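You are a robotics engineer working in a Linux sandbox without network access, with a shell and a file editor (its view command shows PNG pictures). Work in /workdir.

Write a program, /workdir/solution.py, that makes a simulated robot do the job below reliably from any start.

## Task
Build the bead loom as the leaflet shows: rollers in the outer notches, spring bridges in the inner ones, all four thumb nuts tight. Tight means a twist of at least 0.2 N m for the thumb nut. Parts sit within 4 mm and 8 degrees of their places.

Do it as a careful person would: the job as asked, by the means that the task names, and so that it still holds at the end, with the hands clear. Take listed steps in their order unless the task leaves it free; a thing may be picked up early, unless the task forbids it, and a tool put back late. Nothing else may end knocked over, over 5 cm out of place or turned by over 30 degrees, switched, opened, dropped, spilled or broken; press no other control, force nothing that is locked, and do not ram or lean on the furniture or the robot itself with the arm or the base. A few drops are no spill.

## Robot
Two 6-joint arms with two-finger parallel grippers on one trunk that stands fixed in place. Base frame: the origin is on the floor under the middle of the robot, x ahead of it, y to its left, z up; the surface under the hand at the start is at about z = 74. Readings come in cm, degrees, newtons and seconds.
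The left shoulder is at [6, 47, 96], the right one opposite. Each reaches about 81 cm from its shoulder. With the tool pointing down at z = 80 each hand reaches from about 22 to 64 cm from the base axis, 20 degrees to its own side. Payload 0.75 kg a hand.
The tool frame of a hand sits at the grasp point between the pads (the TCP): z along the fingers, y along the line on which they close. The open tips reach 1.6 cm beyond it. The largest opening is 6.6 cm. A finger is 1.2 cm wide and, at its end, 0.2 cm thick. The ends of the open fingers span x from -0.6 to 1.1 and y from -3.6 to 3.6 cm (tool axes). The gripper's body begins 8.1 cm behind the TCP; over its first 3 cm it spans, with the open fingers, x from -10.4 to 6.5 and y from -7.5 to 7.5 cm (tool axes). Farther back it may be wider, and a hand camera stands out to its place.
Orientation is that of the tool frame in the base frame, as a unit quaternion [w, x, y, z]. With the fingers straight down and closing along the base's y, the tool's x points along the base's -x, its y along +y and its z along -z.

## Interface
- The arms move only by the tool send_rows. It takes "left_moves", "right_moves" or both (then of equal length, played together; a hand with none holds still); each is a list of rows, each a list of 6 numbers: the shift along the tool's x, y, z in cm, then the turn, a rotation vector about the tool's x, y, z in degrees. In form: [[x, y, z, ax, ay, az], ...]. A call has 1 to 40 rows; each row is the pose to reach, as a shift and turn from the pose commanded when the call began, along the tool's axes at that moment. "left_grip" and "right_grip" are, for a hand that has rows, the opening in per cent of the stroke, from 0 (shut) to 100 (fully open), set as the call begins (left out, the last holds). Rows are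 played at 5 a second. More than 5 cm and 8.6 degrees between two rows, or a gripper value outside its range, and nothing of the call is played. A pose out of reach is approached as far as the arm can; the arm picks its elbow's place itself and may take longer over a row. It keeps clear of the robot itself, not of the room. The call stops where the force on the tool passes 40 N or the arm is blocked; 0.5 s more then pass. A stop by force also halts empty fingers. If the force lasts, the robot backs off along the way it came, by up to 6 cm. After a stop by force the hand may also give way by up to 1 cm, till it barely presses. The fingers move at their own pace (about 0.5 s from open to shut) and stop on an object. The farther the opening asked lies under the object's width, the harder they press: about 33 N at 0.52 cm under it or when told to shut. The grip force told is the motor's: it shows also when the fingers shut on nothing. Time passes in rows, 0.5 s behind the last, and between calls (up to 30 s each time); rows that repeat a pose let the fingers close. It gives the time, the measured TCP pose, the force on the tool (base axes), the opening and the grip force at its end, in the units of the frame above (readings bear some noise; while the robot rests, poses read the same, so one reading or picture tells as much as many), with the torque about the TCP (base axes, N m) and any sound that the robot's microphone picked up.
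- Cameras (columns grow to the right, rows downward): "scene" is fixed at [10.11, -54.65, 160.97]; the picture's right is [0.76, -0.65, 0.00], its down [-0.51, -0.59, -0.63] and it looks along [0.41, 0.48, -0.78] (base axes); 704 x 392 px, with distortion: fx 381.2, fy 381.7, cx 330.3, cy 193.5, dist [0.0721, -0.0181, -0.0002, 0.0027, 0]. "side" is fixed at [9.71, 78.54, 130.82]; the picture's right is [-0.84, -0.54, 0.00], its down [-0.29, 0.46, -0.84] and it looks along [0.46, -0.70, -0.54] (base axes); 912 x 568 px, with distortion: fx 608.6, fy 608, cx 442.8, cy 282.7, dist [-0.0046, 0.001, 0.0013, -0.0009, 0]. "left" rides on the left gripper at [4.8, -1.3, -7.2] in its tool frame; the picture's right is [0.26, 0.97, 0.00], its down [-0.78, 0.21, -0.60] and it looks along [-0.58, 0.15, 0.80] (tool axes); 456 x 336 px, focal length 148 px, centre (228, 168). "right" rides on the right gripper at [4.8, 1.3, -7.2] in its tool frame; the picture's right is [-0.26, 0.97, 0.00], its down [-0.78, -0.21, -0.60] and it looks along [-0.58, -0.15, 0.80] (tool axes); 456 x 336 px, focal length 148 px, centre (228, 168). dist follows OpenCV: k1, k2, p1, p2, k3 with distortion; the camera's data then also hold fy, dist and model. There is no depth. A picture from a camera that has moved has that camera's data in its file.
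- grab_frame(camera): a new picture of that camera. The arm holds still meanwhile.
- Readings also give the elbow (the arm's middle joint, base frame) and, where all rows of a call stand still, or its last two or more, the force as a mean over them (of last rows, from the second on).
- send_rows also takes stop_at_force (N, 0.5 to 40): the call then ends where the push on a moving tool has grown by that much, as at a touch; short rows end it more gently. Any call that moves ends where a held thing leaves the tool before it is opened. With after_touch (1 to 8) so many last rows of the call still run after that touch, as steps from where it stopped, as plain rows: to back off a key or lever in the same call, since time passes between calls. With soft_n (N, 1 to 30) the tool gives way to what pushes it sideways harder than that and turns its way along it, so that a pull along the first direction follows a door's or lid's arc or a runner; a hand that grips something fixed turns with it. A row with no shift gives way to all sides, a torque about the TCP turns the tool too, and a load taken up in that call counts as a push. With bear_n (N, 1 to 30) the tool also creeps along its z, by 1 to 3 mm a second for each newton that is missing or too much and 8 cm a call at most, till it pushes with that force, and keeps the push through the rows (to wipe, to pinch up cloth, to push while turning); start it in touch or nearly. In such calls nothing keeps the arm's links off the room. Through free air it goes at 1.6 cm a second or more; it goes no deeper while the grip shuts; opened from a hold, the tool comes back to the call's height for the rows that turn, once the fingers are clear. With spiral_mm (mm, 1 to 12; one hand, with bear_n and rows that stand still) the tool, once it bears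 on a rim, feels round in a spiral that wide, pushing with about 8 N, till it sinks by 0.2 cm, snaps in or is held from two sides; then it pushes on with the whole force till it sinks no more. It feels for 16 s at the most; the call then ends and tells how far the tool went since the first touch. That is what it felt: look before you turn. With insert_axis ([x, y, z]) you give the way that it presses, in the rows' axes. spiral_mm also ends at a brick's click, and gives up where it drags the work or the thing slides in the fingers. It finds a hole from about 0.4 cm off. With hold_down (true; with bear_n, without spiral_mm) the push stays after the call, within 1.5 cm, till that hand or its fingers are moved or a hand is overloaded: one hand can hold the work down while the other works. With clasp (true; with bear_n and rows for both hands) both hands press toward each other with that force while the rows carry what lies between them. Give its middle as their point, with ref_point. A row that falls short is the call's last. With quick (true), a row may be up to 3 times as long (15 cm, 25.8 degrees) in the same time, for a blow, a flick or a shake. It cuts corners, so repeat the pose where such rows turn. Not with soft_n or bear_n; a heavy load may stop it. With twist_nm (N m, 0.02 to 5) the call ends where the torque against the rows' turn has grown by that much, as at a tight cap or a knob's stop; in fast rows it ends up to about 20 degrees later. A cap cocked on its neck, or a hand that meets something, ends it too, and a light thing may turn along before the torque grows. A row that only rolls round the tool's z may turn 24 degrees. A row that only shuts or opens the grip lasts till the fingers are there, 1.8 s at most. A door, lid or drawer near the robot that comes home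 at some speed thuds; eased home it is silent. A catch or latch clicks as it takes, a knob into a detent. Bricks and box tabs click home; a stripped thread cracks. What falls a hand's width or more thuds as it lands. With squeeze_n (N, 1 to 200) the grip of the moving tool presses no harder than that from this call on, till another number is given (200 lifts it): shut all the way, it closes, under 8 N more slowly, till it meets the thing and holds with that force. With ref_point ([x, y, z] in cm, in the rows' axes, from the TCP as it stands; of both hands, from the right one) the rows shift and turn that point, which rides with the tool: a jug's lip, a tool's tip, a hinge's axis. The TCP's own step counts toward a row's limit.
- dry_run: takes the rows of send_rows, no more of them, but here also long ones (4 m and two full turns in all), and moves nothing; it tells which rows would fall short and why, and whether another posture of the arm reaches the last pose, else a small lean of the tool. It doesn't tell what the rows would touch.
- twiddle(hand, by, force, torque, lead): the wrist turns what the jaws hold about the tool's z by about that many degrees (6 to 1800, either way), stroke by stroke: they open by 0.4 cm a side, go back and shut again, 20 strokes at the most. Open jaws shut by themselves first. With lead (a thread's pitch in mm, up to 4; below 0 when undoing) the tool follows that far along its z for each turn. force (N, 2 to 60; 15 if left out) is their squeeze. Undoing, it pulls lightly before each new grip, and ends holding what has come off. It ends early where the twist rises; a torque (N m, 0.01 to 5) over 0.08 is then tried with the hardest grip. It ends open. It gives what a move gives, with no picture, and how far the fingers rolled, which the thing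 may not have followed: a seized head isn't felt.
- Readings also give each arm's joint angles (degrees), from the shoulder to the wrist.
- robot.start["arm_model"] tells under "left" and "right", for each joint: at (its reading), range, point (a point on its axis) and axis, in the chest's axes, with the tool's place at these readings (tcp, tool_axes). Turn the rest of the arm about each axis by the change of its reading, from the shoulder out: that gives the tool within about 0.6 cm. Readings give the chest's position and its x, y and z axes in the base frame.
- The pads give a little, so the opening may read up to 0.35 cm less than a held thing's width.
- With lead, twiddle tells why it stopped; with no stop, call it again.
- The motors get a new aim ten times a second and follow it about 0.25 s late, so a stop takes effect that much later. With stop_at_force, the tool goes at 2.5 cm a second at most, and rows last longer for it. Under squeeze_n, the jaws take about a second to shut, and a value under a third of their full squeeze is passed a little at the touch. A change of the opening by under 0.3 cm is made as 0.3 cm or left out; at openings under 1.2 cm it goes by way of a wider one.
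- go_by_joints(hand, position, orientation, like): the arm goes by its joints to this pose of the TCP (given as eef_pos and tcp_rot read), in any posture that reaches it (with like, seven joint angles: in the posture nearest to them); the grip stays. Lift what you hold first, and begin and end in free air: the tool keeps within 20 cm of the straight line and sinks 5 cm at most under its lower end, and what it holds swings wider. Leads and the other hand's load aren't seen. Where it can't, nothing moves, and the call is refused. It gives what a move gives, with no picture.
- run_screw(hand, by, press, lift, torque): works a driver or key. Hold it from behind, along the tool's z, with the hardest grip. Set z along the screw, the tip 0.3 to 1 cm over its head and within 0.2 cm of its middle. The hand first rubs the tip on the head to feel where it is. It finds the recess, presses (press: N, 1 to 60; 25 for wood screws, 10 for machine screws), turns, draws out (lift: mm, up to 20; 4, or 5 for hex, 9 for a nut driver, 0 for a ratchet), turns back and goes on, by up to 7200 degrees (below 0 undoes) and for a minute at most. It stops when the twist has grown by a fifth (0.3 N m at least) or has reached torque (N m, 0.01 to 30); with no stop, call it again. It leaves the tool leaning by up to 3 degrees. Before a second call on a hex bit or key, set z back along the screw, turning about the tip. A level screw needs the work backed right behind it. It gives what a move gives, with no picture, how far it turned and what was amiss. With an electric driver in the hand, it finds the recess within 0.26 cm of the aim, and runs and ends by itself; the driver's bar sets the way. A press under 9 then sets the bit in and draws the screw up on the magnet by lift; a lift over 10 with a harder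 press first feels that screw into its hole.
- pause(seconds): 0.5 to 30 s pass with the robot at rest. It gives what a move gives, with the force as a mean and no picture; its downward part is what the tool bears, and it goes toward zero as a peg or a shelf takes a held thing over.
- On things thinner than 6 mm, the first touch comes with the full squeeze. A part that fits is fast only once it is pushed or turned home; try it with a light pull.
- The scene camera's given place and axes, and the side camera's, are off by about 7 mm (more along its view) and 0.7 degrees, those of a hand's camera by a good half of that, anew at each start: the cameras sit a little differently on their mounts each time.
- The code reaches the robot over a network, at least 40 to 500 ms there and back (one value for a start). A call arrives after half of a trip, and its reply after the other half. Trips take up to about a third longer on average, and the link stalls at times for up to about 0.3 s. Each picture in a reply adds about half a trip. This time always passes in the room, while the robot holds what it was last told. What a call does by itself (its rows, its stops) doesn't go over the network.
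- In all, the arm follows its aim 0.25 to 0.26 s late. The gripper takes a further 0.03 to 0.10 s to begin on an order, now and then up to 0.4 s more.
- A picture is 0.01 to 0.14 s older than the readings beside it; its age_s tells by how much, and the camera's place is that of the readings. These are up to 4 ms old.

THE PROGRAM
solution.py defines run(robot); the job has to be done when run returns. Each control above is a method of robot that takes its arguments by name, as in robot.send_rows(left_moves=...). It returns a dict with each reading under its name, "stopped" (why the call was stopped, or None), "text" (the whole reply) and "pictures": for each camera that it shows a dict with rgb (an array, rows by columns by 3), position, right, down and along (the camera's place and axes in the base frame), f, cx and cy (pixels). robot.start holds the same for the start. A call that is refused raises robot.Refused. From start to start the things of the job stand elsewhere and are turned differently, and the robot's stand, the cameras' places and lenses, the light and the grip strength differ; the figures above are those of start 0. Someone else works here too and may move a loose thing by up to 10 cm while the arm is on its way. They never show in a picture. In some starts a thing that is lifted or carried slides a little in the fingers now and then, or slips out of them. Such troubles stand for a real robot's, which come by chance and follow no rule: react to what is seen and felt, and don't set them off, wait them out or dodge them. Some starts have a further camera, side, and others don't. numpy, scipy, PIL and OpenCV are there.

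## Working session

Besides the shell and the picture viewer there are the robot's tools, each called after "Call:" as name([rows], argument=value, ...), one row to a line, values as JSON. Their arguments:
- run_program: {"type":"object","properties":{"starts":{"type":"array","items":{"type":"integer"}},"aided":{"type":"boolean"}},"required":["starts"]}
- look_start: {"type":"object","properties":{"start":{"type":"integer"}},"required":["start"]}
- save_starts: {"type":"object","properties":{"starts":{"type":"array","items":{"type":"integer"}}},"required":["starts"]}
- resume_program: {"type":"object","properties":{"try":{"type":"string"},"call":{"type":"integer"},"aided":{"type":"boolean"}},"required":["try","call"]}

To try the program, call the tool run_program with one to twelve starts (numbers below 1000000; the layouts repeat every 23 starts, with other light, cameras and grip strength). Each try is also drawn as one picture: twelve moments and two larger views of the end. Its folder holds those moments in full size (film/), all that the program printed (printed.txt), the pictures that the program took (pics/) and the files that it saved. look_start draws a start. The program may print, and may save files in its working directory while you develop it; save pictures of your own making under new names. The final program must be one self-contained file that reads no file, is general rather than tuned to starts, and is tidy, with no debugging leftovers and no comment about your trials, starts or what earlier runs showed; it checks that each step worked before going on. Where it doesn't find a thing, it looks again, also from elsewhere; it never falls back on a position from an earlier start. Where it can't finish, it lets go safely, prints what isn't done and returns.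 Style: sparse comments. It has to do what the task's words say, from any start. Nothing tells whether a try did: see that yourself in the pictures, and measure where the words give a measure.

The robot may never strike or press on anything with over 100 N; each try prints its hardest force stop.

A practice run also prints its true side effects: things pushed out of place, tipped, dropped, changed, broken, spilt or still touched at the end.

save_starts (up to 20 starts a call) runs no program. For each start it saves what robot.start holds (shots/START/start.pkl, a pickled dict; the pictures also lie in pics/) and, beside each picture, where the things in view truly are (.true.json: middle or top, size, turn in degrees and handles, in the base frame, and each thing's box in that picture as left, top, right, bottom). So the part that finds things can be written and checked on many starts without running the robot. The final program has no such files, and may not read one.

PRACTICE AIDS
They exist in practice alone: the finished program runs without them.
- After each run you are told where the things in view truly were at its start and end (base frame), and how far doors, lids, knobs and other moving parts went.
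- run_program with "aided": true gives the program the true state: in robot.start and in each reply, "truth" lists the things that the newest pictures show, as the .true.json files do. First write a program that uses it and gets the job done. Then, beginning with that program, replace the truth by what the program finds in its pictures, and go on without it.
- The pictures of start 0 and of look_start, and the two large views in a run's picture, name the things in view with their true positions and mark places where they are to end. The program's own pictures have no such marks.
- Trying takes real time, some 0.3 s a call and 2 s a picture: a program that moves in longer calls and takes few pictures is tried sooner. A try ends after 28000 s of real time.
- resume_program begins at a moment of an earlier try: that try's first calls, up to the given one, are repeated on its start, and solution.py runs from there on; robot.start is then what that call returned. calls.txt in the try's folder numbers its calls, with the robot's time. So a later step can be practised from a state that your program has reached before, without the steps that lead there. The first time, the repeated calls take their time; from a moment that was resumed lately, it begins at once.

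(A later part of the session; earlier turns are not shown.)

```bash
cd /workdir && cat src/a_math.py src/b_shapes.py src/j_build.py src/k_seat.py
```

```text
import base64
import collections
import functools
import itertools
import zlib

import cv2
import numpy as np
from scipy import ndimage
from scipy.spatial.distance import cdist
from scipy.spatial.transform import Rotation

X, Y, Z = np.eye(3)


class Trouble(Exception):
    """A step did not work."""


def unit(v):
    return v / (np.linalg.norm(v, axis=-1, keepdims=True) + 1e-12)


def rot(v):
    """Rotation matrix of a rotation vector in degrees."""
    return cv2.Rodrigues(np.radians(np.asarray(v, float)))[0]


def rotvec(R):
    return np.degrees(Rotation.from_matrix(R[:3, :3]).as_rotvec())


def pose(p=(0, 0, 0), R=None):
    T = np.eye(4)
    T[:3, 3] = p
    if R is not None:
        T[:3, :3] = R
    return T


def inv(T):
    return pose(-T[:3, :3].T @ T[:3, 3], T[:3, :3].T)


def apply(T, P):
    return np.asarray(P, float) @ T[:3, :3].T + T[:3, 3]


def shifted(T, d):
    return pose(T[:3, 3] + d, T[:3, :3])


def frame(y, z):
    """Axes with exactly this z and with y as near to the given one as can be."""
    z = unit(np.asarray(z, float))
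    x = unit(np.cross(y, z))
    return np.column_stack([x, np.cross(z, x), z])


def angle(a, b):
    return np.degrees(np.arctan2(np.linalg.norm(np.cross(a, b)), np.dot(a, b)))


def gap(A, B):
    return np.linalg.norm(A[:3, 3] - B[:3, 3]), np.linalg.norm(rotvec(A[:3, :3].T @ B[:3, :3]))


def heading(deg):
    return np.array([np.cos(np.radians(deg)), np.sin(np.radians(deg)), 0.0])


def bearing(v):
    return np.degrees(np.arctan2(v[1], v[0]))


def downward(yaw):
    """Tool axes with the fingers down and the camera looking along this heading."""
    return frame(heading(yaw + 90), -Z)


def grid(*spans):
    return np.stack(np.meshgrid(*spans, indexing='ij'), -1)


# ---------------------------------------------------------------- shapes (cm)

class Shape:
    """A union of boxes (low, high) and rods (axis, centre, radius, half length), with the edges that show."""

    def __init__(self, boxes=(), rods=(), holes=(), step=0.25):
        self.boxes = np.array(boxes, float).reshape(-1, 2, 3)
        self.rods = [(a, np.array(c, float), r, h) for a, c, r, h in rods]
        self.step = step
        edges = [self.creases()] if len(boxes) else []
        for a, c, r, h in self.rods:
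            edges += [self.ring(a, c + s * h * np.eye(3)[a], r) for s in (-1, 1)]
        edges += [self.ring(2, np.array(c, float), r) for c, r in holes]
        self.edges = np.vstack(edges)
        self.low, self.high = self.edges[:, :3].min(0), self.edges[:, :3].max(0)
        self.middle = (self.low + self.high) / 2
        self.radius = np.linalg.norm(self.high - self.low) / 2
        self.pieces = [grid(*box.T).reshape(-1, 3) for box in self.boxes]
        self.pieces += [np.vstack([self.ring(a, c + s * h * np.eye(3)[a], r)[:, :3] for s in (-1, 1)])
                        for a, c, r, h in self.rods]
        self.corners = np.vstack(self.pieces)
        P = np.random.default_rng(0).uniform(self.low, self.high, (600, 3))
        self.filling = P[self.distance(P) < 0][:120]

    def along(self, a, b):
        n = max(1, round(np.linalg.norm(b - a) / self.step))
        return np.hstack([a + np.outer((np.arange(n) + 0.5) / n, b - a), np.tile((b - a) / n, (n, 1))])

    def ring(self, axis, centre, radius):
        n = max(10, round(2 * np.pi * radius / self.step))
        t = np.arange(n)[:, None] * 2 * np.pi / n
        u, v = np.eye(3)[axis - 2], np.eye(3)[axis - 1]
        return np.hstack([centre + radius * (np.cos(t) * u + np.sin(t) * v),
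                          2 * np.pi * radius / n * (np.cos(t) * v - np.sin(t) * u)])

    def creases(self):
        cuts = [np.unique(self.boxes[:, :, i].round(4)) for i in range(3)]
        out = []
        for a in range(3):
            u, v, w = np.eye(3)[[a - 2, a - 1, a]]
            probes = 0.01 * np.array([u + v, u - v, -u - v, v - u])
            for s, t, i in itertools.product(cuts[a - 2], cuts[a - 1], range(len(cuts[a]) - 1)):
                p, q = (s * u + t * v + c * w for c in cuts[a][i:i + 2])
                P = ((p + q) / 2 + probes)[:, None]
                if ((P > self.boxes[:, 0]) & (P < self.boxes[:, 1])).all(2).any(1).sum() % 2:
                    out.append(self.along(p, q))
        return np.vstack(out)

    def outline(self, eye):
        """Points and tangents of all edges, with the rods' contours as seen from the eye."""
        out = [self.edges]
        for a, c, r, h in self.rods:
            w = np.eye(3)[a]
            v = (eye - c) * (1 - w)
            k = r / (np.linalg.norm(v) + 1e-9)
            for s in (-1, 1) if k < 1 else ():
                p = c + r * (k * unit(v) + s * np.sqrt(1 - k * k) * np.cross(w, unit(v)))
                out.append(self.along(p - h * w, p + h * w))
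        return np.vstack(out)

    def hit(self, eye, D, shrink=0.0):
        """Where the rays eye + t D first enter the shape; inf where they miss it."""
        D = np.where(np.abs(D) < 1e-9, 1e-9, D)
        best = np.full(len(D), np.inf)
        for low, high in self.boxes:
            a, b = (low + shrink - eye) / D, (high - shrink - eye) / D
            t0, t1 = np.minimum(a, b).max(1), np.maximum(a, b).min(1)
            best = np.where((t0 < t1) & (t0 > 0), np.minimum(best, t0), best)
        for k, c, r, h in self.rods:
            e, flat = eye - c, 1 - np.eye(3)[k]
            A, B = (D * D) @ flat, D @ (e * flat)
            root = np.sqrt(np.maximum(B * B - A * (e * e @ flat - (r - shrink) ** 2), 0))
            a, b = (shrink - h - e[k]) / D[:, k], (h - shrink - e[k]) / D[:, k]
            t0 = np.maximum((-B - root) / A, np.minimum(a, b))
            t1 = np.minimum((root - B) / A, np.maximum(a, b))
            best = np.where((t0 < t1) & (t0 > 0), np.minimum(best, t0), best)
        return best

    def distance(self, P):
        """Signed distance of points from the surface."""
        q = [np.maximum(low - P, P - high) for low, high in self.boxes]
        for k, c, r, h in self.rods:
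            e = P - c
            q.append(np.stack([np.hypot(e[:, k - 1], e[:, k - 2]) - r, np.abs(e[:, k]) - h,
                               np.full(len(P), -9.0)], 1))
        q = np.array(q)
        return (np.linalg.norm(np.maximum(q, 0), axis=2) + np.minimum(q.max(2), 0)).min(0)


def block(x, y, z):
    """A box from three spans; a single number is a half width."""
    return np.array([(-s, s) if np.isscalar(s) else sorted(s) for s in (x, y, z)]).T


TABLE, MAT = 74.0, 0.8
STUD_X, STUD_Y, STUD_TOP, PLATE, POCKET = 10.0, 4.8, 8.9, 1.95, 1.5
NOTCH_X, NOTCH_Z, SEAT_Z = 1.9, 4.12, 4.97
SIGNS = (-1, 1)
COUNTS = {'cheek': 4, 'roller': 2, 'bridge': 2, 'bar': 4, 'nut': 4}

SHAPES = {
    'base': Shape(
        [block(14.5, 6.7, (0, POCKET)), block(14.5, STUD_Y - 1.0, (0, PLATE)), block(STUD_X - 3.6, 6.7, (0, PLATE))]
        + [block(14.5, (s * (STUD_Y + 1.0), s * 6.7), (0, PLATE)) for s in SIGNS]
        + [block((s * (STUD_X + 3.6), s * 14.5), 6.7, (0, PLATE)) for s in SIGNS],
        [(2, (s * STUD_X, t * STUD_Y, (STUD_TOP + POCKET) / 2), 0.25, (STUD_TOP - POCKET) / 2)
         for s in SIGNS for t in SIGNS], step=0.45),
    'mat': Shape([block(11.8, 10.3, (0, 0.5)), block(11.4, 10.1, (0, MAT))], step=0.7),
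    'leaflet': Shape([block((0, 0.2), 21.0, (0, 29.8))], step=1.0),
    'chocks': Shape([block(2.0, (s * 1.15, s * 1.45), (0, 0.7)) for s in SIGNS]),
    'cheek': Shape(
        [block(3.5, 0.9, (0, NOTCH_Z)), block(NOTCH_X - 0.48, 0.9, (0, SEAT_Z))]
        + [block((s * (NOTCH_X + 0.48), s * 3.5), 0.9, (0, SEAT_Z)) for s in SIGNS]
        + [block((s * 3.07, s * 3.5), 0.9, (0, 5.5)) for s in SIGNS],
        holes=[((0, 0, SEAT_Z), 0.34), ((0, 0, 0), 0.34)]),
    'roller': Shape(rods=[(0, (0, 0, 0), 1.1, 3.7), (0, (0, 0, 0), 0.39, 6.0)]),
    'bridge': Shape([block(3.7, 0.6, (0, 2.4)), block(5.8, 0.4, (0, 0.8))], [(0, (0, 0, 2.57), 0.33, 3.15)]),
    'bar': Shape([block(2.9, 0.9, (0, 1.1))], holes=[((0, 0, 1.1), 0.34), ((0, 0, 0), 0.34)]),
    'nut': Shape(rods=[(2, (0, 0, 0.93), 1.25, 0.47), (2, (0, 0, 0.23), 0.7, 0.23)],
                 holes=[((0, 0, 1.4), 0.3), ((0, 0, 0), 0.3)], step=0.2),
}


# ---------------------------------------------------------------- the job

STUDS = np.array([(s * STUD_X, t * STUD_Y, 0) for s in SIGNS for t in SIGNS])
BAR_Z = POCKET + SEAT_Z
NUT_Z = BAR_Z + 1.1
# The heights over its seat at which a part may catch on its way down, each with the turn that takes it past.
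HURDLES = {'cheek': [(STUD_TOP - POCKET, 0), (PLATE - POCKET, 0)], 'roller': [(1.45, 0), (0.5, 0)],
           'bridge': [(SEAT_Z - NOTCH_Z, 0)], 'bar': [(STUD_TOP - BAR_Z, 0), (1.6, 6), (0.67, -3)],
           'nut': [(STUD_TOP - NUT_Z, 0)]}
# The turns, in its own axes, with which a part may lie caught over its seat.
ASKEW = {'cheek': [5 * Y, 10 * Z, 22 * Z, 40 * Z, 70 * Z], 'roller': [5 * Y, 5 * Z], 'bridge': [5 * Y, 8 * X],
         'bar': [5 * Y, 10 * Z, 22 * Z, 40 * Z, 70 * Z], 'nut': []}
THREAD, PITCH = 0.63, 0.1
NUT_GRIP, NUT_OPENING, STROKE = 8.42, 3.5, 324
# heading and length of a shift, and a turn
WIGGLE = [(0, 0, 3), (0, 0, -3), (90, 0.2, 2), (0, 0.25, -2), (270, 0.2, 2), (180, 0.25, -2), (90, 0.1, 0)]


class Seat:
    """A part's place on the base."""

    def __init__(self, kind, x, y, z):
        self.kind, self.hurdles, self.rest = kind, HURDLES[kind], THREAD * (kind == 'nut')
        self.part, self.threaded, self.tight = None, False, False
        self.T = pose((x, y, z), rot(Z * 90 * (y == 0)))


def all_seats():
    return ([Seat('cheek', x, y, POCKET) for x, y, _ in STUDS]
            + [Seat('roller', s * (STUD_X + NOTCH_X), 0, POCKET + NOTCH_Z + 0.39) for s in SIGNS]
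            + [Seat('bridge', s * (STUD_X - NOTCH_X), 0, POCKET + NOTCH_Z) for s in SIGNS]
            + [Seat('bar', x, y, BAR_Z) for x, y, _ in STUDS]
            + [Seat('nut', x, y, NUT_Z) for x, y, _ in STUDS])


def on_table(states, P):
    """Points of the base, for each of its states (x, y, yaw)."""
    x, y, yaw = (states[..., i, None] for i in range(3))
    flat = x + 1j * y + np.exp(1j * np.radians(yaw)) * (P[:, 0] + 1j * P[:, 1])
    return np.stack([flat.real, flat.imag, TABLE + P[:, 2] + 0 * x], -1)


class Job(Worker):
    def __init__(self, robot):
        super().__init__(robot)
        self.seats, self.detours, self.base_moves = all_seats(), 0, 0

    # ---- bringing the base within reach

    def base_state(self):
        return np.r_[self.scene.base.T[:2, 3], rotvec(self.scene.base.T)[2]]

    def base_stretch(self, states):
        P = on_table(states, STUDS + 12 * Z)
        return np.min([arm.stretch(P) for arm in self.arms], 0).max(-1)

    def base_is_placed(self):
        now = self.base_state()
        lenient = bool(self.scene.seated()) or self.base_moves > 2
        return (self.base_stretch(now) < 57.3 + 1.7 * lenient and abs(abs(now[2]) - 90) < 25 + 15 * lenient
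                and now[0] > self.scene.front + 4)

    def base_route(self):
        """States of the base that lead to where each arm reaches one end, brushing as little as can be."""
        scene, now = self.scene, self.base_state()
        G = grid(*AREA, TABLE + np.array([0.6, 1.6])).reshape(-1, 3)
        taken = (scene.room(G, scene.base) < 0.1).reshape(len(AREA[0]), -1, 2).any(2)
        field = CELL * (ndimage.distance_transform_edt(~taken) - ndimage.distance_transform_edt(taken))
        rim = scene.base.shape.edges[scene.base.shape.edges[:, 2] == 0][::3]

        def clash(states):
            cells = (on_table(states, rim)[..., :2] - G[0, :2]) / CELL
            room = ndimage.map_coordinates(field, np.moveaxis(cells, -1, 0), order=1, mode='nearest').min(-1)
            return 2 * np.maximum(1.5 - room, 0) ** 2 + np.maximum(scene.front + 8 - states[..., 0], 0) ** 2

        def path(vias, goal, n):
            t = np.linspace(0, 1, n)[:, None]
            return (1 - t) ** 2 * now + 2 * t * (1 - t) * vias[..., None, :] + t ** 2 * goal

        routes = []
        for yaw in (-270, -90, 90, 270):
            if abs(yaw - now[2]) < 110:
                goals = grid(np.arange(26, 46.0), np.arange(-14, 15.0), yaw + np.arange(-10, 11, 5)).reshape(-1, 3)
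                costs = (2 * clash(goals) + np.maximum(self.base_stretch(goals) - 54, 0) ** 2
                         + np.linalg.norm((goals - now) * [0.1, 0.1, 0.01], axis=1) + 0.05 * np.abs(goals[:, 2] - yaw))
                goal = goals[costs.argmin()]
                bends = grid(*[np.arange(-12, 13, 2)] * 2, np.linspace(-0.5, 0.5, 5) * (goal - now)[2]).reshape(-1, 3)
                vias = (now + goal) / 2 + bends
                clashes = clash(path(vias, goal, 16))
                costs = clashes.max(1) + clashes.mean(1) + np.linalg.norm(bends * [0.1, 0.1, 0.01], axis=1)
                n = int(np.linalg.norm((goal - now) * [1.5, 1.5, 0.4]) + np.abs(bends[costs.argmin(), :2]).sum()) + 4
                routes.append((costs.min() + 0.03 * abs(yaw - now[2]), path(vias[costs.argmin()], goal, n)))
        return min(routes, key=lambda r: r[0])[1]

    def handles(self, arm, route):
        """Ways for an arm to hold a stud along a route: how far it gets, cost, which stud, the tool's poses."""
        base, start, out = self.scene.base, self.scene.base.T, []
        P, need = hand_points(3.2)
        for k, stud in enumerate(STUDS):
            tops = [b.T[2, 3] + (0.9 if b.kind == 'nut' else b.shape.high[2] + 0.4) for b in self.scene.seated()
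                    if np.hypot(*(b.T[:3, 3] - stud)[:2]) < 1]
            points = on_table(route, (stud + max(tops + [3.8]) * Z)[None])[:, 0]
            radial = bearing(points[len(route) // 2] - arm.shoulder)
            for swing, lean in itertools.product((-30, 0, 30), (10, 25, 40, 50)):
                R = downward(radial + swing) @ rot(Y * -lean)
                poses = np.array([pose(p - R @ (TIP - 0.01 * lean * Z), R) for p in points])
                strain, reached = arm.strain(poses), 0
                for i in list(range(0, len(route) - 1, 4)) + [len(route) - 1]:
                    base.T = pose([*route[i, :2], TABLE], rot(Z * route[i, 2]))
                    if np.isinf(strain[i]) or (self.scene.room(apply(poses[i], P)) - need).min() < 0.1:
                        break
                    reached = i
                base.T = start
                if reached:
                    out.append((reached, strain[:reached + 1].max() + 0.1 * abs(lean - 25) + 0.05 * abs(swing), k, poses))
        return out

    def move_base(self):
        """Slides the base with a stud in each hand, or in one where only one arm reaches it."""
        route, self.base_moves = self.base_route(), self.base_moves + 1
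        choices = [self.handles(arm, route) for arm in self.arms]
        best = (np.inf, {})
        for pair in itertools.product(*choices):
            (a_end, a_cost, a_stud, A), (b_end, b_cost, b_stud, B) = pair
            cost = a_cost + b_cost - 0.5 * np.linalg.norm(STUDS[a_stud] - STUDS[b_stud])
            ends = range(min(a_end, b_end), 0, -4) if a_stud != b_stud else ()
            if ends and cost - 100 * ends[0] / len(route) < best[0]:
                clear = [hand_gap(A[i], 3.2, B[i], 3.2) > 1 for i in range(0, ends[0] + 4, 4) if i < len(route)]
                end = ends[0] if all(clear) else 4 * (clear.index(False) - 1)
                if end > 0 and cost - 100 * end / len(route) < best[0]:
                    best = (cost - 100 * end / len(route), dict(zip(self.arms, (A[:end + 1], B[:end + 1]))))
        if not best[1]:
            singles = [(cost - end, arm, poses[:min(end, 10) + 1]) for arm, options in zip(self.arms, choices)
                       for end, cost, _, poses in options]
            if not singles:
                raise Trouble('no hand gets at the base')
            best = (0, dict([min(singles, key=lambda o: o[0])[1:]]))
        holds, planned = best[1], self.scene.base.T
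        for arm, poses in holds.items():
            self.travel(arm, arm.within_reach(shifted(poses[0], 7 * Z - 3 * poses[0][:3, 2])), OPEN)
            self.look(arm)
            shift = apply(self.scene.base.T @ inv(planned), apply(poses[0], TIP)) - apply(poses[0], TIP)
            self.move(arm, arm.within_reach(shifted(poses[0], shift + 6 * Z)), hold=0, grip=3.6)
            self.move(arm, shifted(poses[0], shift), pace=1.5)
            arm.grip(0)
            if arm.read('opening') < 0.25:
                raise Trouble('the fingers did not close on the stud')
        paths = {arm: [arm.reading()] + [arm.wanted(shifted(T, arm.error(poses[0]))) for T in poses[1:]]
                 for arm, poses in holds.items()}
        self.link.play(paths, free=False)
        for arm in holds:
            arm.grip(arm.read('opening') + 1.6)
        for arm in list(holds)[::-1]:
            arm.rise(7)
            arm.go(arm.home(), grip=OPEN)
        self.survey()

    # ---- choosing what to do next

    def open_seats(self, kind):
        return [seat for seat in self.seats if seat.kind == kind and not seat.part]

    def owner(self, seat):
        return self.nearest_arm(apply(self.scene.base.T, seat.T[:3, 3]))

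    def seat_places(self, arm, kind):
        return [Place(self.scene.base.T @ seat.T @ S, 35 * (self.owner(seat) is not arm), seat)
                for seat in self.open_seats(kind) for S in symmetries(kind)]

    def spare_places(self, arm, part):
        """Spots where a part can be put so as to be taken better, by an arm that has a seat left for it."""
        kind, scene = part.kind, self.scene
        takers = {self.owner(seat) for seat in self.open_seats(kind)} or {arm}
        spots = scene.free_spots(part.shape.high[0] + 0.3, part)
        if not len(spots):
            return []
        costs = (np.maximum(np.min([a.stretch(spots + 4 * Z) for a in takers], 0) - 52, 0) ** 2
                 + np.maximum(arm.stretch(spots + 4 * Z) - 52, 0) ** 2 + 2 * np.maximum(scene.front + 14 - spots[:, 0], 0)
                 + 0.05 * np.linalg.norm(spots - part.centre(), axis=1) + np.maximum(6 - scene.clutter(spots + 9 * Z) / 2, 0)
                 + 3 * (spots[:, 2] == TABLE) + 40 * (spots[:, 2] > TABLE + MAT) + 10 * self.detours
                 + self.random.uniform(0, 3 * self.detours, len(spots)))
        chosen = []
        for _ in range(5):
            chosen.append((spots[costs.argmin()], costs.min()))
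            costs[np.linalg.norm(spots - chosen[-1][0], axis=1) < 7] += 1000
        places = []
        for rest in STAGES[kind]:
            turns = symmetries(kind)[::6 if kind == 'nut' else 1][:1 if rest is UPRIGHT and kind != 'bar' else 4]
            poses = [scene.resting(kind, rot(Z * yaw) @ rest, spot) for spot, _ in chosen for yaw in range(0, 360, 30)]
            ahead = np.min([onward(a, kind, poses, places if rest is ON_SIDE else self.seat_places(a, kind))
                            for a in takers], 0)
            ahead = np.minimum(ahead, 150) if rest is UPRIGHT else ahead + 15
            places += [Place(T @ S, 45 + chosen[i // 12][1] + ahead[i]) for i, T in enumerate(poses) for S in turns
                       if ahead[i] < np.inf]
        return places

    def plan(self, arm, part, enough=50):
        best = best_plan(self.scene, arm, part, self.seat_places(arm, part.kind), self.failures)
        if best[0] > enough and takings(arm, part, [])[0]:
            places = [place for place in self.spare_places(arm, part) if place.cost < best[0]]
            best = min(best, best_plan(self.scene, arm, part, places, self.failures), key=lambda o: o[0])
        if best[0] > max(enough, HANDOVER):
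            best = best_handover(self.scene, arm, self.other(arm), part, self.failures, best)
        return best

    def fit_part(self, kind):
        """Takes the handiest loose part of this kind to a seat, or a step nearer to one."""
        parts = [b for b in self.scene.loose() if b.kind == kind]
        if not parts:
            raise Trouble(f'no loose {kind} is in sight')
        for enough in (np.inf, 50):
            (cost, g, place), arm, part = min(((self.plan(a, b, enough), a, b) for a in self.arms for b in parts),
                                              key=lambda o: o[0][0])
            if cost <= 50:
                break
        if g:
            poses = [part.T @ g.T]
        else:
            (_, arm, _, poses, _), part = min(((best_shove(self.scene, self.arms, b), b) for b in parts),
                                              key=lambda o: o[0][0])
        if not arm:
            raise Trouble(f'there is no way to take a {kind}')
        self.park(self.other(arm))
        self.inspect(arm, part, poses[0])
        _, g, place = self.plan(arm, part)
        misses = sum(np.linalg.norm(apply(T, TIP) - part.centre()) < part.shape.radius + 1 for T in self.failures)
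        if (not g or misses > 1) and self.shove(arm, part):
            return
        if not g:
            raise Trouble(f'there is no way to take the {kind}')
        self.take(arm, part, g)
        self.look(arm, 0)
        self.deliver(arm)

    def deliver(self, arm):
        _, _, place = self.plan(arm, arm.held, 70)
        if not place:
            raise Trouble(f'there is nowhere to put the {arm.held.kind}')
        if place.seat:
            self.insert(arm, place.seat, inv(self.scene.base.T) @ place.T)
            self.detours = 0
        elif place.grasp:
            self.hand_over(arm, place)
            self.deliver(self.other(arm))
        else:
            self.set_down(arm, place.T)
            self.detours += 1

    # ---- seating a part

    def misfit(self, part, local):
        """Shift and turn of a part from a place on the base, in the base's axes."""
        return offset(local, inv(self.scene.base.T) @ part.pose(), part.shape.middle)

    def insert(self, arm, seat, local):
        """Lowers the held part into its seat, hurdle by hurdle; where it catches, it backs up and tries anew."""
        part, kind = arm.held, seat.kind
        hurdles, rest, planned = seat.hurdles, seat.rest, part.T
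        middle, (sx, sy, _) = apply(local, part.shape.middle), np.sign(seat.T[:3, 3])
        foot, tries = apply(inv(local), seat.T[:3, 3]), collections.Counter()

        def at(height, turn=0, shift=0 * Z):
            return self.scene.base.T @ screw(local, np.r_[shift + height * Z, -sx * sy * turn * Z], middle) @ inv(part.T)

        def height():
            return self.misfit(part, local)[2] + 0.7 * part.shape.high[0] * max(abs(part.pose()[2, 0]) - 0.04, 0)

        def look(trust=0.12):
            self.look(arm, trust)
            slide, swing = gap(inv(planned), inv(part.T))
            if swing > 25 or slide > 0.8 and crowding(self.scene, at(0), arm.read('opening'), part, at(0) @ part.T) > 99:
                raise Trouble(f'the {kind} has shifted in the fingers')

        def hover(over, turn, shift):
            look()
            arm.settle(at(over, turn, shift), 0.07, apply(part.T, foot), 4)

        def push(level, turn, shift):
            for depth in (0.5, 0.85):
                self.move(arm, at(max(level - depth, 0.15 - 0.6 * depth), turn, shift), pace=0.25, free=False)
                if height() < level - 0.3:
                    return True
            return False

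        def wiggle(goal, turn):
            self.move(arm, *[at(goal, turn + t, r * heading(a)) for a, r, t in WIGGLE], at(goal, turn), free=False)

        def seek():
            arm.stay(2, bear_n=6, spiral_mm=4, insert_axis=(-arm.tool()[2, :3]).tolist())

        def press_home(spare):
            for depth in (0.35, 0.8, 1.25):
                self.move(arm, at(rest - depth), pace=0.25, free=False)
                if height() > rest - depth + 0.17:
                    break
            look()
            error = self.misfit(part, local)
            return error[2] < rest + spare and (np.hypot(*error[3:5]) < 4 or kind in ('roller', 'nut'))

        def sit_down():
            # A bar tends to rest just over its seat, where the stud's thread ends.
            if press_home(0.12 if kind == 'bar' else 0.25):
                return True
            if kind == 'bar' and height() < 0.7:
                seek()
            else:
                wiggle(rest - 0.15, 0)
            return press_home(0.27)

        def pass_hurdle(level, turn, attempt):
            entry = level == hurdles[0][0]
            shift = 0.12 * heading(130 * attempt) if attempt > 1 else 0.08 * sy * Y * attempt * (turn != 0)
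            if entry or attempt:
                self.move(arm, at(level + 0.45, turn, shift), pace=0.5)
                hover(level + 0.35, turn, shift)
            else:
                self.move(arm, at(level + 0.3, turn, shift), pace=1.0, free=False, hold=0)
            if push(level, turn, shift):
                return
            if not (entry and sy):
                wiggle(max(level - 0.55, -0.15), turn)
                look()
            if sy and turn <= 0 and -0.27 < height() - level < 0.35:
                seek()
            if np.hypot(*arm.read('wrist_force')[:2]) > 17:
                raise Trouble(f'the {kind} binds')
            look()

        self.travel(arm, arm.within_reach(at(hurdles[0][0] + 1.6)))
        look()
        while True:
            level, turn = next((h for h in hurdles if height() > h[0] - 0.27), (0, 0))
            if tries[level] > 3:
                raise Trouble(f'the {kind} does not go into its seat')
            if level:
                pass_hurdle(level, turn, tries[level])
            elif sit_down():
                break
            else:
                self.move(arm, shifted(arm.tool(), 0.6 * Z), pace=0.5)
                look(0.04)
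            tries[level] += 1
        self.release(arm)
        part.on, part.T, seat.part = self.scene.base, shifted(local, rest * Z), part
        hold = arm.tool()
        arm.rise(3)
        self.check_seat(seat, [self.overlook(arm, hold, roll) for roll in (0, 80)])

    def seen_pose(self, part, views):
        """Where the views show a seated part, as it should lie or caught higher, and the share of it that is there."""
        others, middle = [b for b in self.scene.bodies() if b is not part], apply(part.T, part.shape.middle)
        guesses = [(lift, 0 * Z) for lift in (0, 0.45, 0.85, 1.35)]
        guesses += [(0.5, s * turn) for s in SIGNS for turn in ASKEW[part.kind]]
        results = []
        for lift, turn in guesses:
            body = Body(part.kind, screw(part.T, np.r_[lift * Z, part.T[:3, :3] @ turn], middle), part.on)
            play = 6 if turn[2] else 3
            prior = (body.T, [0.12, 0.12, 0.08 + 0.1 * lift, play / 2, play / 2, play], np.eye(3))
            adjust(views, [body], {body: prior}, [play, 3, 2], others, play=0)
            found, length = np.sum([v.support(body, others) for v in views], 0)
            there, visible = np.sum([v.fill(body, others) for v in views], 0)
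            share = (there + 0.3 * 0.05) / (visible + 0.05)
            results.append((found + (0.3 * share - 0.65 - 0.12 * (lift > 0)) * length, body.T, share))
        return max(results, key=lambda r: r[0])[1:]

    def check_seat(self, seat, views, least=0.12):
        """Counts a part as loose again unless it sits in its seat."""
        part = seat.part
        T, share = self.seen_pose(part, views)
        if share < least:
            seat.part = None
            self.scene.parts.remove(part)
        elif offset(part.T, T, part.shape.middle)[2] > 0.3 and not seat.threaded:
            seat.part, part.on, part.T = None, None, self.scene.base.T @ T
```

```bash
cd /workdir && cat src/i_job.py src/l_nut.py src/m_run.py
```

```text
# ---------------------------------------------------------------- looking, reaching, taking

# x, y (on the arm's own side), z, heading (outward) and forward tilt of the views that survey the table
SURVEY = [(30, 40, 97, 0, 0), (34, 24, 92, 65, 0), (33, 50, 92, 70, 0), (46, 42, 93, 75, 0), (53, 42, 94, 0, 20),
          (44, 36, 92, -10, 8), (50, 28, 93, -90, 0), (44, 15, 92, -90, 10), (36, 8, 92, -25, 10), (33, 20, 90, -10, 0)]
SAFE = TABLE + STUD_TOP + 1.8


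class Worker:
    """The two arms with what they know of the table."""

    def __init__(self, robot):
        self.link, self.segment = Link(robot), Segmenter(WEIGHTS)
        self.arms = [Arm(self.link, name) for name in ('left', 'right')]
        self.scene, self.failures, self.random = None, [], np.random.default_rng(0)

    def other(self, arm):
        return self.arms[arm is self.arms[0]]

    def nearest_arm(self, point):
        return min(self.arms, key=lambda a: a.stretch(point))

    def picture(self, arm):
        picture = self.link.call('grab_frame', camera=arm.name)['pictures'][arm.name]
        if arm.mount is None:
            arm.mount = given_mount(picture, arm.reading())
        return View(picture, arm, arm.reading(), arm.read('opening'), self.segment(picture['rgb']))

    def viewpoint(self, arm, x, y, z, yaw, lean):
        """A survey pose; while parts are missing, each time a somewhat different one."""
        T = pose([x, arm.side * y, z + 3 * bool(self.scene and y < 30)], downward(arm.side * yaw) @ rot(Y * -lean))
        for _ in range(20 if self.scene and any(map(self.scene.lacks, COUNTS)) else 0):
            other = screw(T, self.random.uniform(-1, 1, 6) * [5, 6, 1.5, 6, 6, 30], T[:3, 3])
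            if arm.strain(other) < 12 and self.scene.room(apply(other, hand_points(OPEN)[0])).min() > 6:
                return other
        return T

    def survey(self):
        views = self.scene.views if self.scene else []
        views.clear()
        for arm in self.arms:
            self.park(arm)
        for arm in self.arms:
            own, arm.fix = [], np.zeros(6)
            for row in SURVEY:
                arm.go(self.viewpoint(arm, *row), grip=OPEN)
                own.append(self.picture(arm))
            arm.go(arm.home())
            if not self.scene:
                arm.mount = find_mount(own, arm.mount)
            views += own
        self.scene = Scene(views, self.scene)

    def look(self, arm, trust=0.12, need_base=True):
        if arm.held:
            self.check_grip(arm)
        view = self.picture(arm)
        if arm.held:
            refit_held(arm.held, view, trust)
        if self.scene.update(view):
            arm.fix = offset(arm.true(view.reading), view.tool)
        elif need_base:
            raise Trouble('the base is not where it was')
        return view

    def check_grip(self, arm):
        if arm.read('opening') < 0.35:
            part, arm.held = arm.held, None
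            self.scene.parts.remove(part)
            raise Trouble(f'the {part.kind} has slipped out')

    def move(self, arm, *targets, **options):
        reply = arm.go(*targets, **options)
        if arm.held:
            self.check_grip(arm)
        if reply['stopped']:
            raise Trouble('the hand was stopped: ' + reply['stopped'])

    def travel(self, arm, T, grip=None):
        """Takes the hand to a pose: straight where the way is clear, else over the top of everything."""
        P, need = hand_points(max(grip or 0, arm.read('opening')))
        if arm.held:
            P = np.vstack([P, apply(arm.held.T, arm.held.shape.edges[::4, :3])])
            need = np.r_[need, np.full(len(P) - len(need), 0.3)]
        A = arm.tool()

        def raised(B):
            return arm.within_reach(shifted(B, Z * max(SAFE - apply(B, P)[:, 2].min(), 0)))

        def spare(stops):
            poses = [B for a, b in zip(stops, stops[1:]) for B in arm.line(a, b, 2)]
            return (self.scene.room(np.vstack([apply(B, P) for B in poses])).reshape(len(poses), -1) - need).min()

        if spare([A, T]) > (0.6 if gap(A, T)[0] < 8 else 4):
            stops = [T]
        else:
            stops = [raised(A), raised(T)]
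            back = raised(pose(0.5 * (A + T)[:3, 3] * [0, 1, 1] + [38, 0, 2], downward(-20 * arm.side)))
            if spare(stops) < min(0, spare([stops[0], back, stops[1]]) - 1):
                stops.insert(1, back)
            stops.append(T)
        stops = [b for a, b in zip([A] + stops, stops) if b is stops[-1] or max(gap(a, b)) > 0.3]
        if grip is not None and len(stops) > 1:
            self.move(arm, stops.pop(0), hold=0)
        if gap(A, T)[0] > 12:
            arm.fix = np.zeros(6)
        self.move(arm, *stops, grip=grip, pace=2.5 if arm.held else 3.5)

    def park(self, arm):
        if not self.scene:
            arm.go(arm.home(), grip=OPEN)
        elif gap(arm.tool(), arm.home())[0] > 3:
            self.travel(arm, arm.home(), None if arm.held else OPEN)

    def overlook(self, arm, T, roll):
        """Looks at the place of a grasp from just over it, with the wrist rolled this far towards its middle."""
        P, need = hand_points(OPEN)
        T = T @ pose(R=rot(Z * np.copysign(roll, -arm.joints(T)[5])))
        spot = arm.within_reach(shifted(T, 3 * Z - 4 * T[:3, 2]))
        while (self.scene.room(apply(spot, P)) - need).min() < 0.6 and spot[2, 3] < SAFE + 4:
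            spot = arm.within_reach(shifted(spot, Z))
        self.travel(arm, spot, OPEN)
        return self.look(arm)

    def inspect(self, arm, part, T):
        views = [self.overlook(arm, T, roll) for roll in (70, 0)]
        if part not in self.scene.parts:
            raise Trouble(f'the {part.kind} is no longer where it was')
        self.scene.parts.remove(part)
        body, (_, fill, edges) = self.scene.locate(part.kind, part.centre(), views, part.T)
        if not borne_out(fill - 0.2, edges):
            raise Trouble(f'the {part.kind} does not look as it should')
        part.T = body.T
        self.scene.parts.append(part)

    def descend(self, arm, T, opening, height):
        """Lowers the open fingers to a grasp from this high over it."""
        self.travel(arm, arm.within_reach(shifted(T, (height + 1) * Z)), opening)
        arm.settle(shifted(T, height * Z), 0.15)
        self.move(arm, T, pace=0.8)
        if abs(arm.error(T)[2]) > 0.12 or np.linalg.norm(arm.error(T)) > 0.22:
            self.move(arm, T, free=abs(arm.error(T)[2]) < 0.3)
        if arm.error(T)[2] > 0.5:
            raise Trouble('the fingers do not get down')

    def close_on(self, arm, part, g):
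        for again in (True, False):
            missed = inv(part.pose() @ g.T) @ arm.tool()
            arm.grip(0)
            if -0.45 < arm.read('opening') - g.width < 0.18:
                break
            wide = arm.read('opening') > g.width
            arm.grip(g.opening)
            if not (wide and again):
                raise Trouble(f'the fingers did not close on the {part.kind}')
            arm.rise(0.25)
        part.T = inv(shifted(g.hold, g.hold[:3, :3] @ (missed[:3, 3] * [1, 0, 1])))
        part.on, arm.held, arm.grasp = arm, part, g

    def take(self, arm, part, g):
        T = part.T @ g.T
        self.failures.append(T)
        arm.origin = part.T
        self.descend(arm, T, g.opening, min(part.centre()[2] + part.shape.middle[2] - apply(T, TIP)[2] + 0.7, 3))
        self.close_on(arm, part, g)
        arm.rise(3)
        self.check_grip(arm)
        self.failures.pop()

    def shove(self, arm, part):
        """Pushes a part to where it is easier to take, and tells whether it did."""
        _, able, opening, poses, T = best_shove(self.scene, [arm], part)
        if able:
            self.failures.clear()
            self.descend(arm, poses[0], opening, 2.5)
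            self.move(arm, *poses[1:], pace=0.3, free=False)
            self.move(arm, poses[-3], hold=0)
            part.T = self.scene.resting(part.kind, T[:3, :3], apply(T, part.shape.middle))
            arm.rise(5)
        return bool(able)

    def release(self, arm, play=0.8):
        part, arm.held = arm.held, None
        part.T, part.on = part.pose(), None
        arm.grip(arm.read('opening') + play)
        return part

    def set_down(self, arm, T):
        part = arm.held
        self.travel(arm, arm.within_reach(shifted(T @ inv(part.T), 2.5 * Z)))
        self.look(arm, 0.06, need_base=False)
        A = T @ inv(part.T)
        self.move(arm, shifted(A, 0.5 * Z), pace=1)
        self.move(arm, shifted(A, -0.2 * Z), pace=0.3, free=False)
        self.release(arm, 1.0)
        part.T = self.scene.resting(part.kind, T[:3, :3], part.centre())
        arm.rise(4)

    def hand_over(self, giver, place):
        part, taker, g = giver.held, self.other(giver), place.grasp
        self.park(taker)
        self.travel(giver, place.T @ inv(part.T))
        self.move(giver, place.T @ inv(part.T))
        seen = Body(part.kind, part.pose())
        self.travel(taker, seen.T @ g.T @ pose(-12 * Z), OPEN)
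        for back, spread, reaches in ((6, 0.8, [16, 12, 9, 6, 4, 3, 2]), (3.5, 0.3, [7, 5, 3, 2])):
            self.move(taker, seen.T @ g.T @ pose(-back * Z), pace=1.5)
            view = self.picture(taker)
            view.tool = taker.tool()
            adjust([view], [seen], {seen: (seen.T, [spread] * 3 + [4 * spread] * 3, np.eye(3))}, reaches, play=0)
            found, length = view.support(seen, [])
            if found < 0.3 * length:
                raise Trouble(f'the other hand does not see the {part.kind}')
        self.move(taker, seen.T @ g.T, pace=0.8, grip=g.opening + 0.6)
        taker.settle(seen.T @ g.T, 0.2, tries=2)
        self.check_grip(giver)
        self.close_on(taker, seen, g)
        part.on, part.T, taker.held, giver.held = taker, seen.T, part, None
        taker.origin = giver.origin
        giver.grip(giver.read('opening') + 1.4)
        giver.go(giver.tool() @ pose(-7 * Z), pace=1.2)
        self.park(giver)
        self.look(taker, 0)

    # ---- tightening a nut

    def tighten(self, seat):
        """Runs a nut down stroke by stroke, then twists it home in small steps."""
        nut, stud = seat.part, seat.T[:3, 3] * [1, 1, 0]
        arm = self.owner(seat)

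        def over(height, pad=0.08):
            tips = max(nut.T[2, 3] + 0.75, NUT_GRIP) + height
            T = pose(apply(self.scene.base.T, stud + (tips + TIP[2]) * Z), downward(0))
            return T @ pose(R=rot(Z * (-STROKE / 2 - arm.joints(arm.wanted(T))[5]))) @ pose(-pad * X)

        def sunk(by):
            nut.T = shifted(nut.T, max(-by, NUT_Z - nut.T[2, 3]) * Z)

        def let_go():
            arm.grip(NUT_OPENING)
            arm.rise(0.7)
            arm.roll(-STROKE / 2 - arm.joints(arm.reading())[5], 24)

        def regrip(pad):
            for lower in (0, 0.12, 0.24):
                self.look(arm, need_base=False)
                arm.settle(over(-lower, pad), 0.12, TIP[2] * Z, 4, 0.16)
                arm.ease()
                arm.grip(0)
                if 2.1 < arm.read('opening') < 2.8:
                    return
                sunk(0.2)
                let_go()
            raise Trouble('the fingers did not close on the nut')

        def twist_home():
            regrip(0.2)
            twists = [0]
            while len(twists) < 16 and max(twists) < 0.34:
                arm.roll(3, 3, hold=3)
                twists.append(arm.twist() - friction)
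            let_go()
            return max(twists)

        self.park(self.other(arm))
        self.travel(arm, arm.within_reach(over(2.5)), NUT_OPENING + 0.4)
        self.look(arm)
        arm.settle(over(1.2), 0.12, TIP[2] * Z)
        idle, peaks, seat.threaded = [], [0], True
        for _ in range(11):
            regrip(0.08)
            stopped = arm.roll(STROKE, 14, PITCH * STROKE / 360, twist_nm=0.15)['stopped']
            if not stopped and arm.read('opening') > 2.1:
                idle.append(arm.twist())
                sunk(PITCH * STROKE / 360)
            let_go()
            if stopped or len(idle) > 8:
                friction = max(np.median(idle), 0) if idle else 0.05
                peaks = [twist_home()]
                if peaks[0] > 0.14 or not stopped:
                    break
        while 0.14 < max(peaks) < (0.3 if len(peaks) < 3 else 0.24) and len(peaks) < 5:
            peaks.append(twist_home())
        sunk(THREAD)
        T, share = self.seen_pose(nut, [self.overlook(arm, over(-1.5), roll) for roll in (0, 90)])
        down = share > 0.12 and T[2, 3] < NUT_Z + 0.35
        seat.threaded, seat.tight = down or max(peaks) > 0.14, down and max(peaks) > 0.21
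        if not seat.tight:
            raise Trouble('the nut is not tight on its bar')

    # ---- the whole job

    def next_seat(self):
        return next((s for s in self.seats if not s.part or s.kind == 'nut' and not s.tight), None)

    def uncovered(self, seat):
        """Whether no part of a later step lies on this seat's part."""
        later = {'cheek': ('roller', 'bridge', 'bar'), 'roller': ('bar',), 'bridge': ('bar',), 'bar': ('nut',), 'nut': ()}
        return not any(s.part and s.kind in later[seat.kind] and np.hypot(*(s.T - seat.T)[:2, 3]) < 6 for s in self.seats)

    def review(self):
        """Surveys the table anew, checks the parts that could still be taken out, and seeks lost ones on their seats."""
        self.survey()
        scene, kind = self.scene, self.next_seat().kind
        for seat in self.seats:
            views = nearest_views(scene.views, apply(scene.base.T, seat.T[:3, 3]), 3)
            if seat.part and self.uncovered(seat) and not seat.tight:
                self.check_seat(seat, views)
            elif seat in self.open_seats(kind) and scene.lacks(kind):
                seat.part = Body(kind, shifted(seat.T, seat.rest * Z), scene.base)
                scene.parts.append(seat.part)
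                self.check_seat(seat, views, 0.5)

    def free_hand(self, arm, blindly):
        """Puts down what a hand holds, and lifts the hand clear."""
        part = arm.held
        if part and blindly:
            arm.rise(TABLE - part.centre()[2], pace=0.5, free=False, stop_at_force=12)
            self.release(arm)
        elif part:
            arm.rise(np.clip(SAFE + 3 - part.centre()[2], 0, 10))
            self.check_grip(arm)
            place = best_plan(self.scene, arm, part, self.spare_places(arm, part), [])[2]
            self.set_down(arm, place.T if place else arm.origin)
        elif arm.read('opening') < OPEN - 0.5:
            arm.grip(max(arm.read('opening') + 0.8, 2.5))
        if arm.tool()[2, 3] < SAFE + 1:
            arm.rise(SAFE + 2 - arm.tool()[2, 3])

    def free_hands(self):
        for arm in sorted(self.arms, key=lambda a: bool(a.held)):
            for blindly in (False, False, True, True):
                try:
                    self.free_hand(arm, blindly)
                    self.park(arm)
                    break
                except Trouble as trouble:
                    print('Again:', trouble)

    def step(self, seat):
        if not self.base_is_placed() and self.base_moves < 7:
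            self.move_base()
        elif seat.part:
            self.tighten(seat)
        else:
            self.fit_part(seat.kind)

    def build(self):
        """Works through the seats in the leaflet's order; after a setback it frees the hands and looks again."""
        setbacks, lost = collections.Counter(), True
        for _ in range(130):
            seat, progress = self.next_seat(), sum(bool(s.part) + s.tight for s in self.seats)
            if not seat or setbacks[progress] > 6:
                break
            try:
                if lost:
                    self.review()
                    lost = False
                else:
                    self.step(seat)
            except (Trouble, ValueError) as trouble:
                print('Again:', trouble)
                setbacks[progress] += 1
                lost = True
                self.free_hands()

    def report(self):
        missing = collections.Counter(s.kind for s in self.seats if not s.part)
        left = [f'{n} {kind}(s) not in place' for kind, n in missing.items()]
        loose = sum(s.kind == 'nut' and not s.tight for s in self.seats)
        left += [f'{loose} nut(s) not tight'] * (loose > 0)
        return 'Not done: ' + ', '.join(left) if left else 'The loom is built and all four nuts are tight.'


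def run(robot):
    job = Job(robot)
    try:
        job.build()
    finally:
        job.free_hands()
        print(job.report())
```

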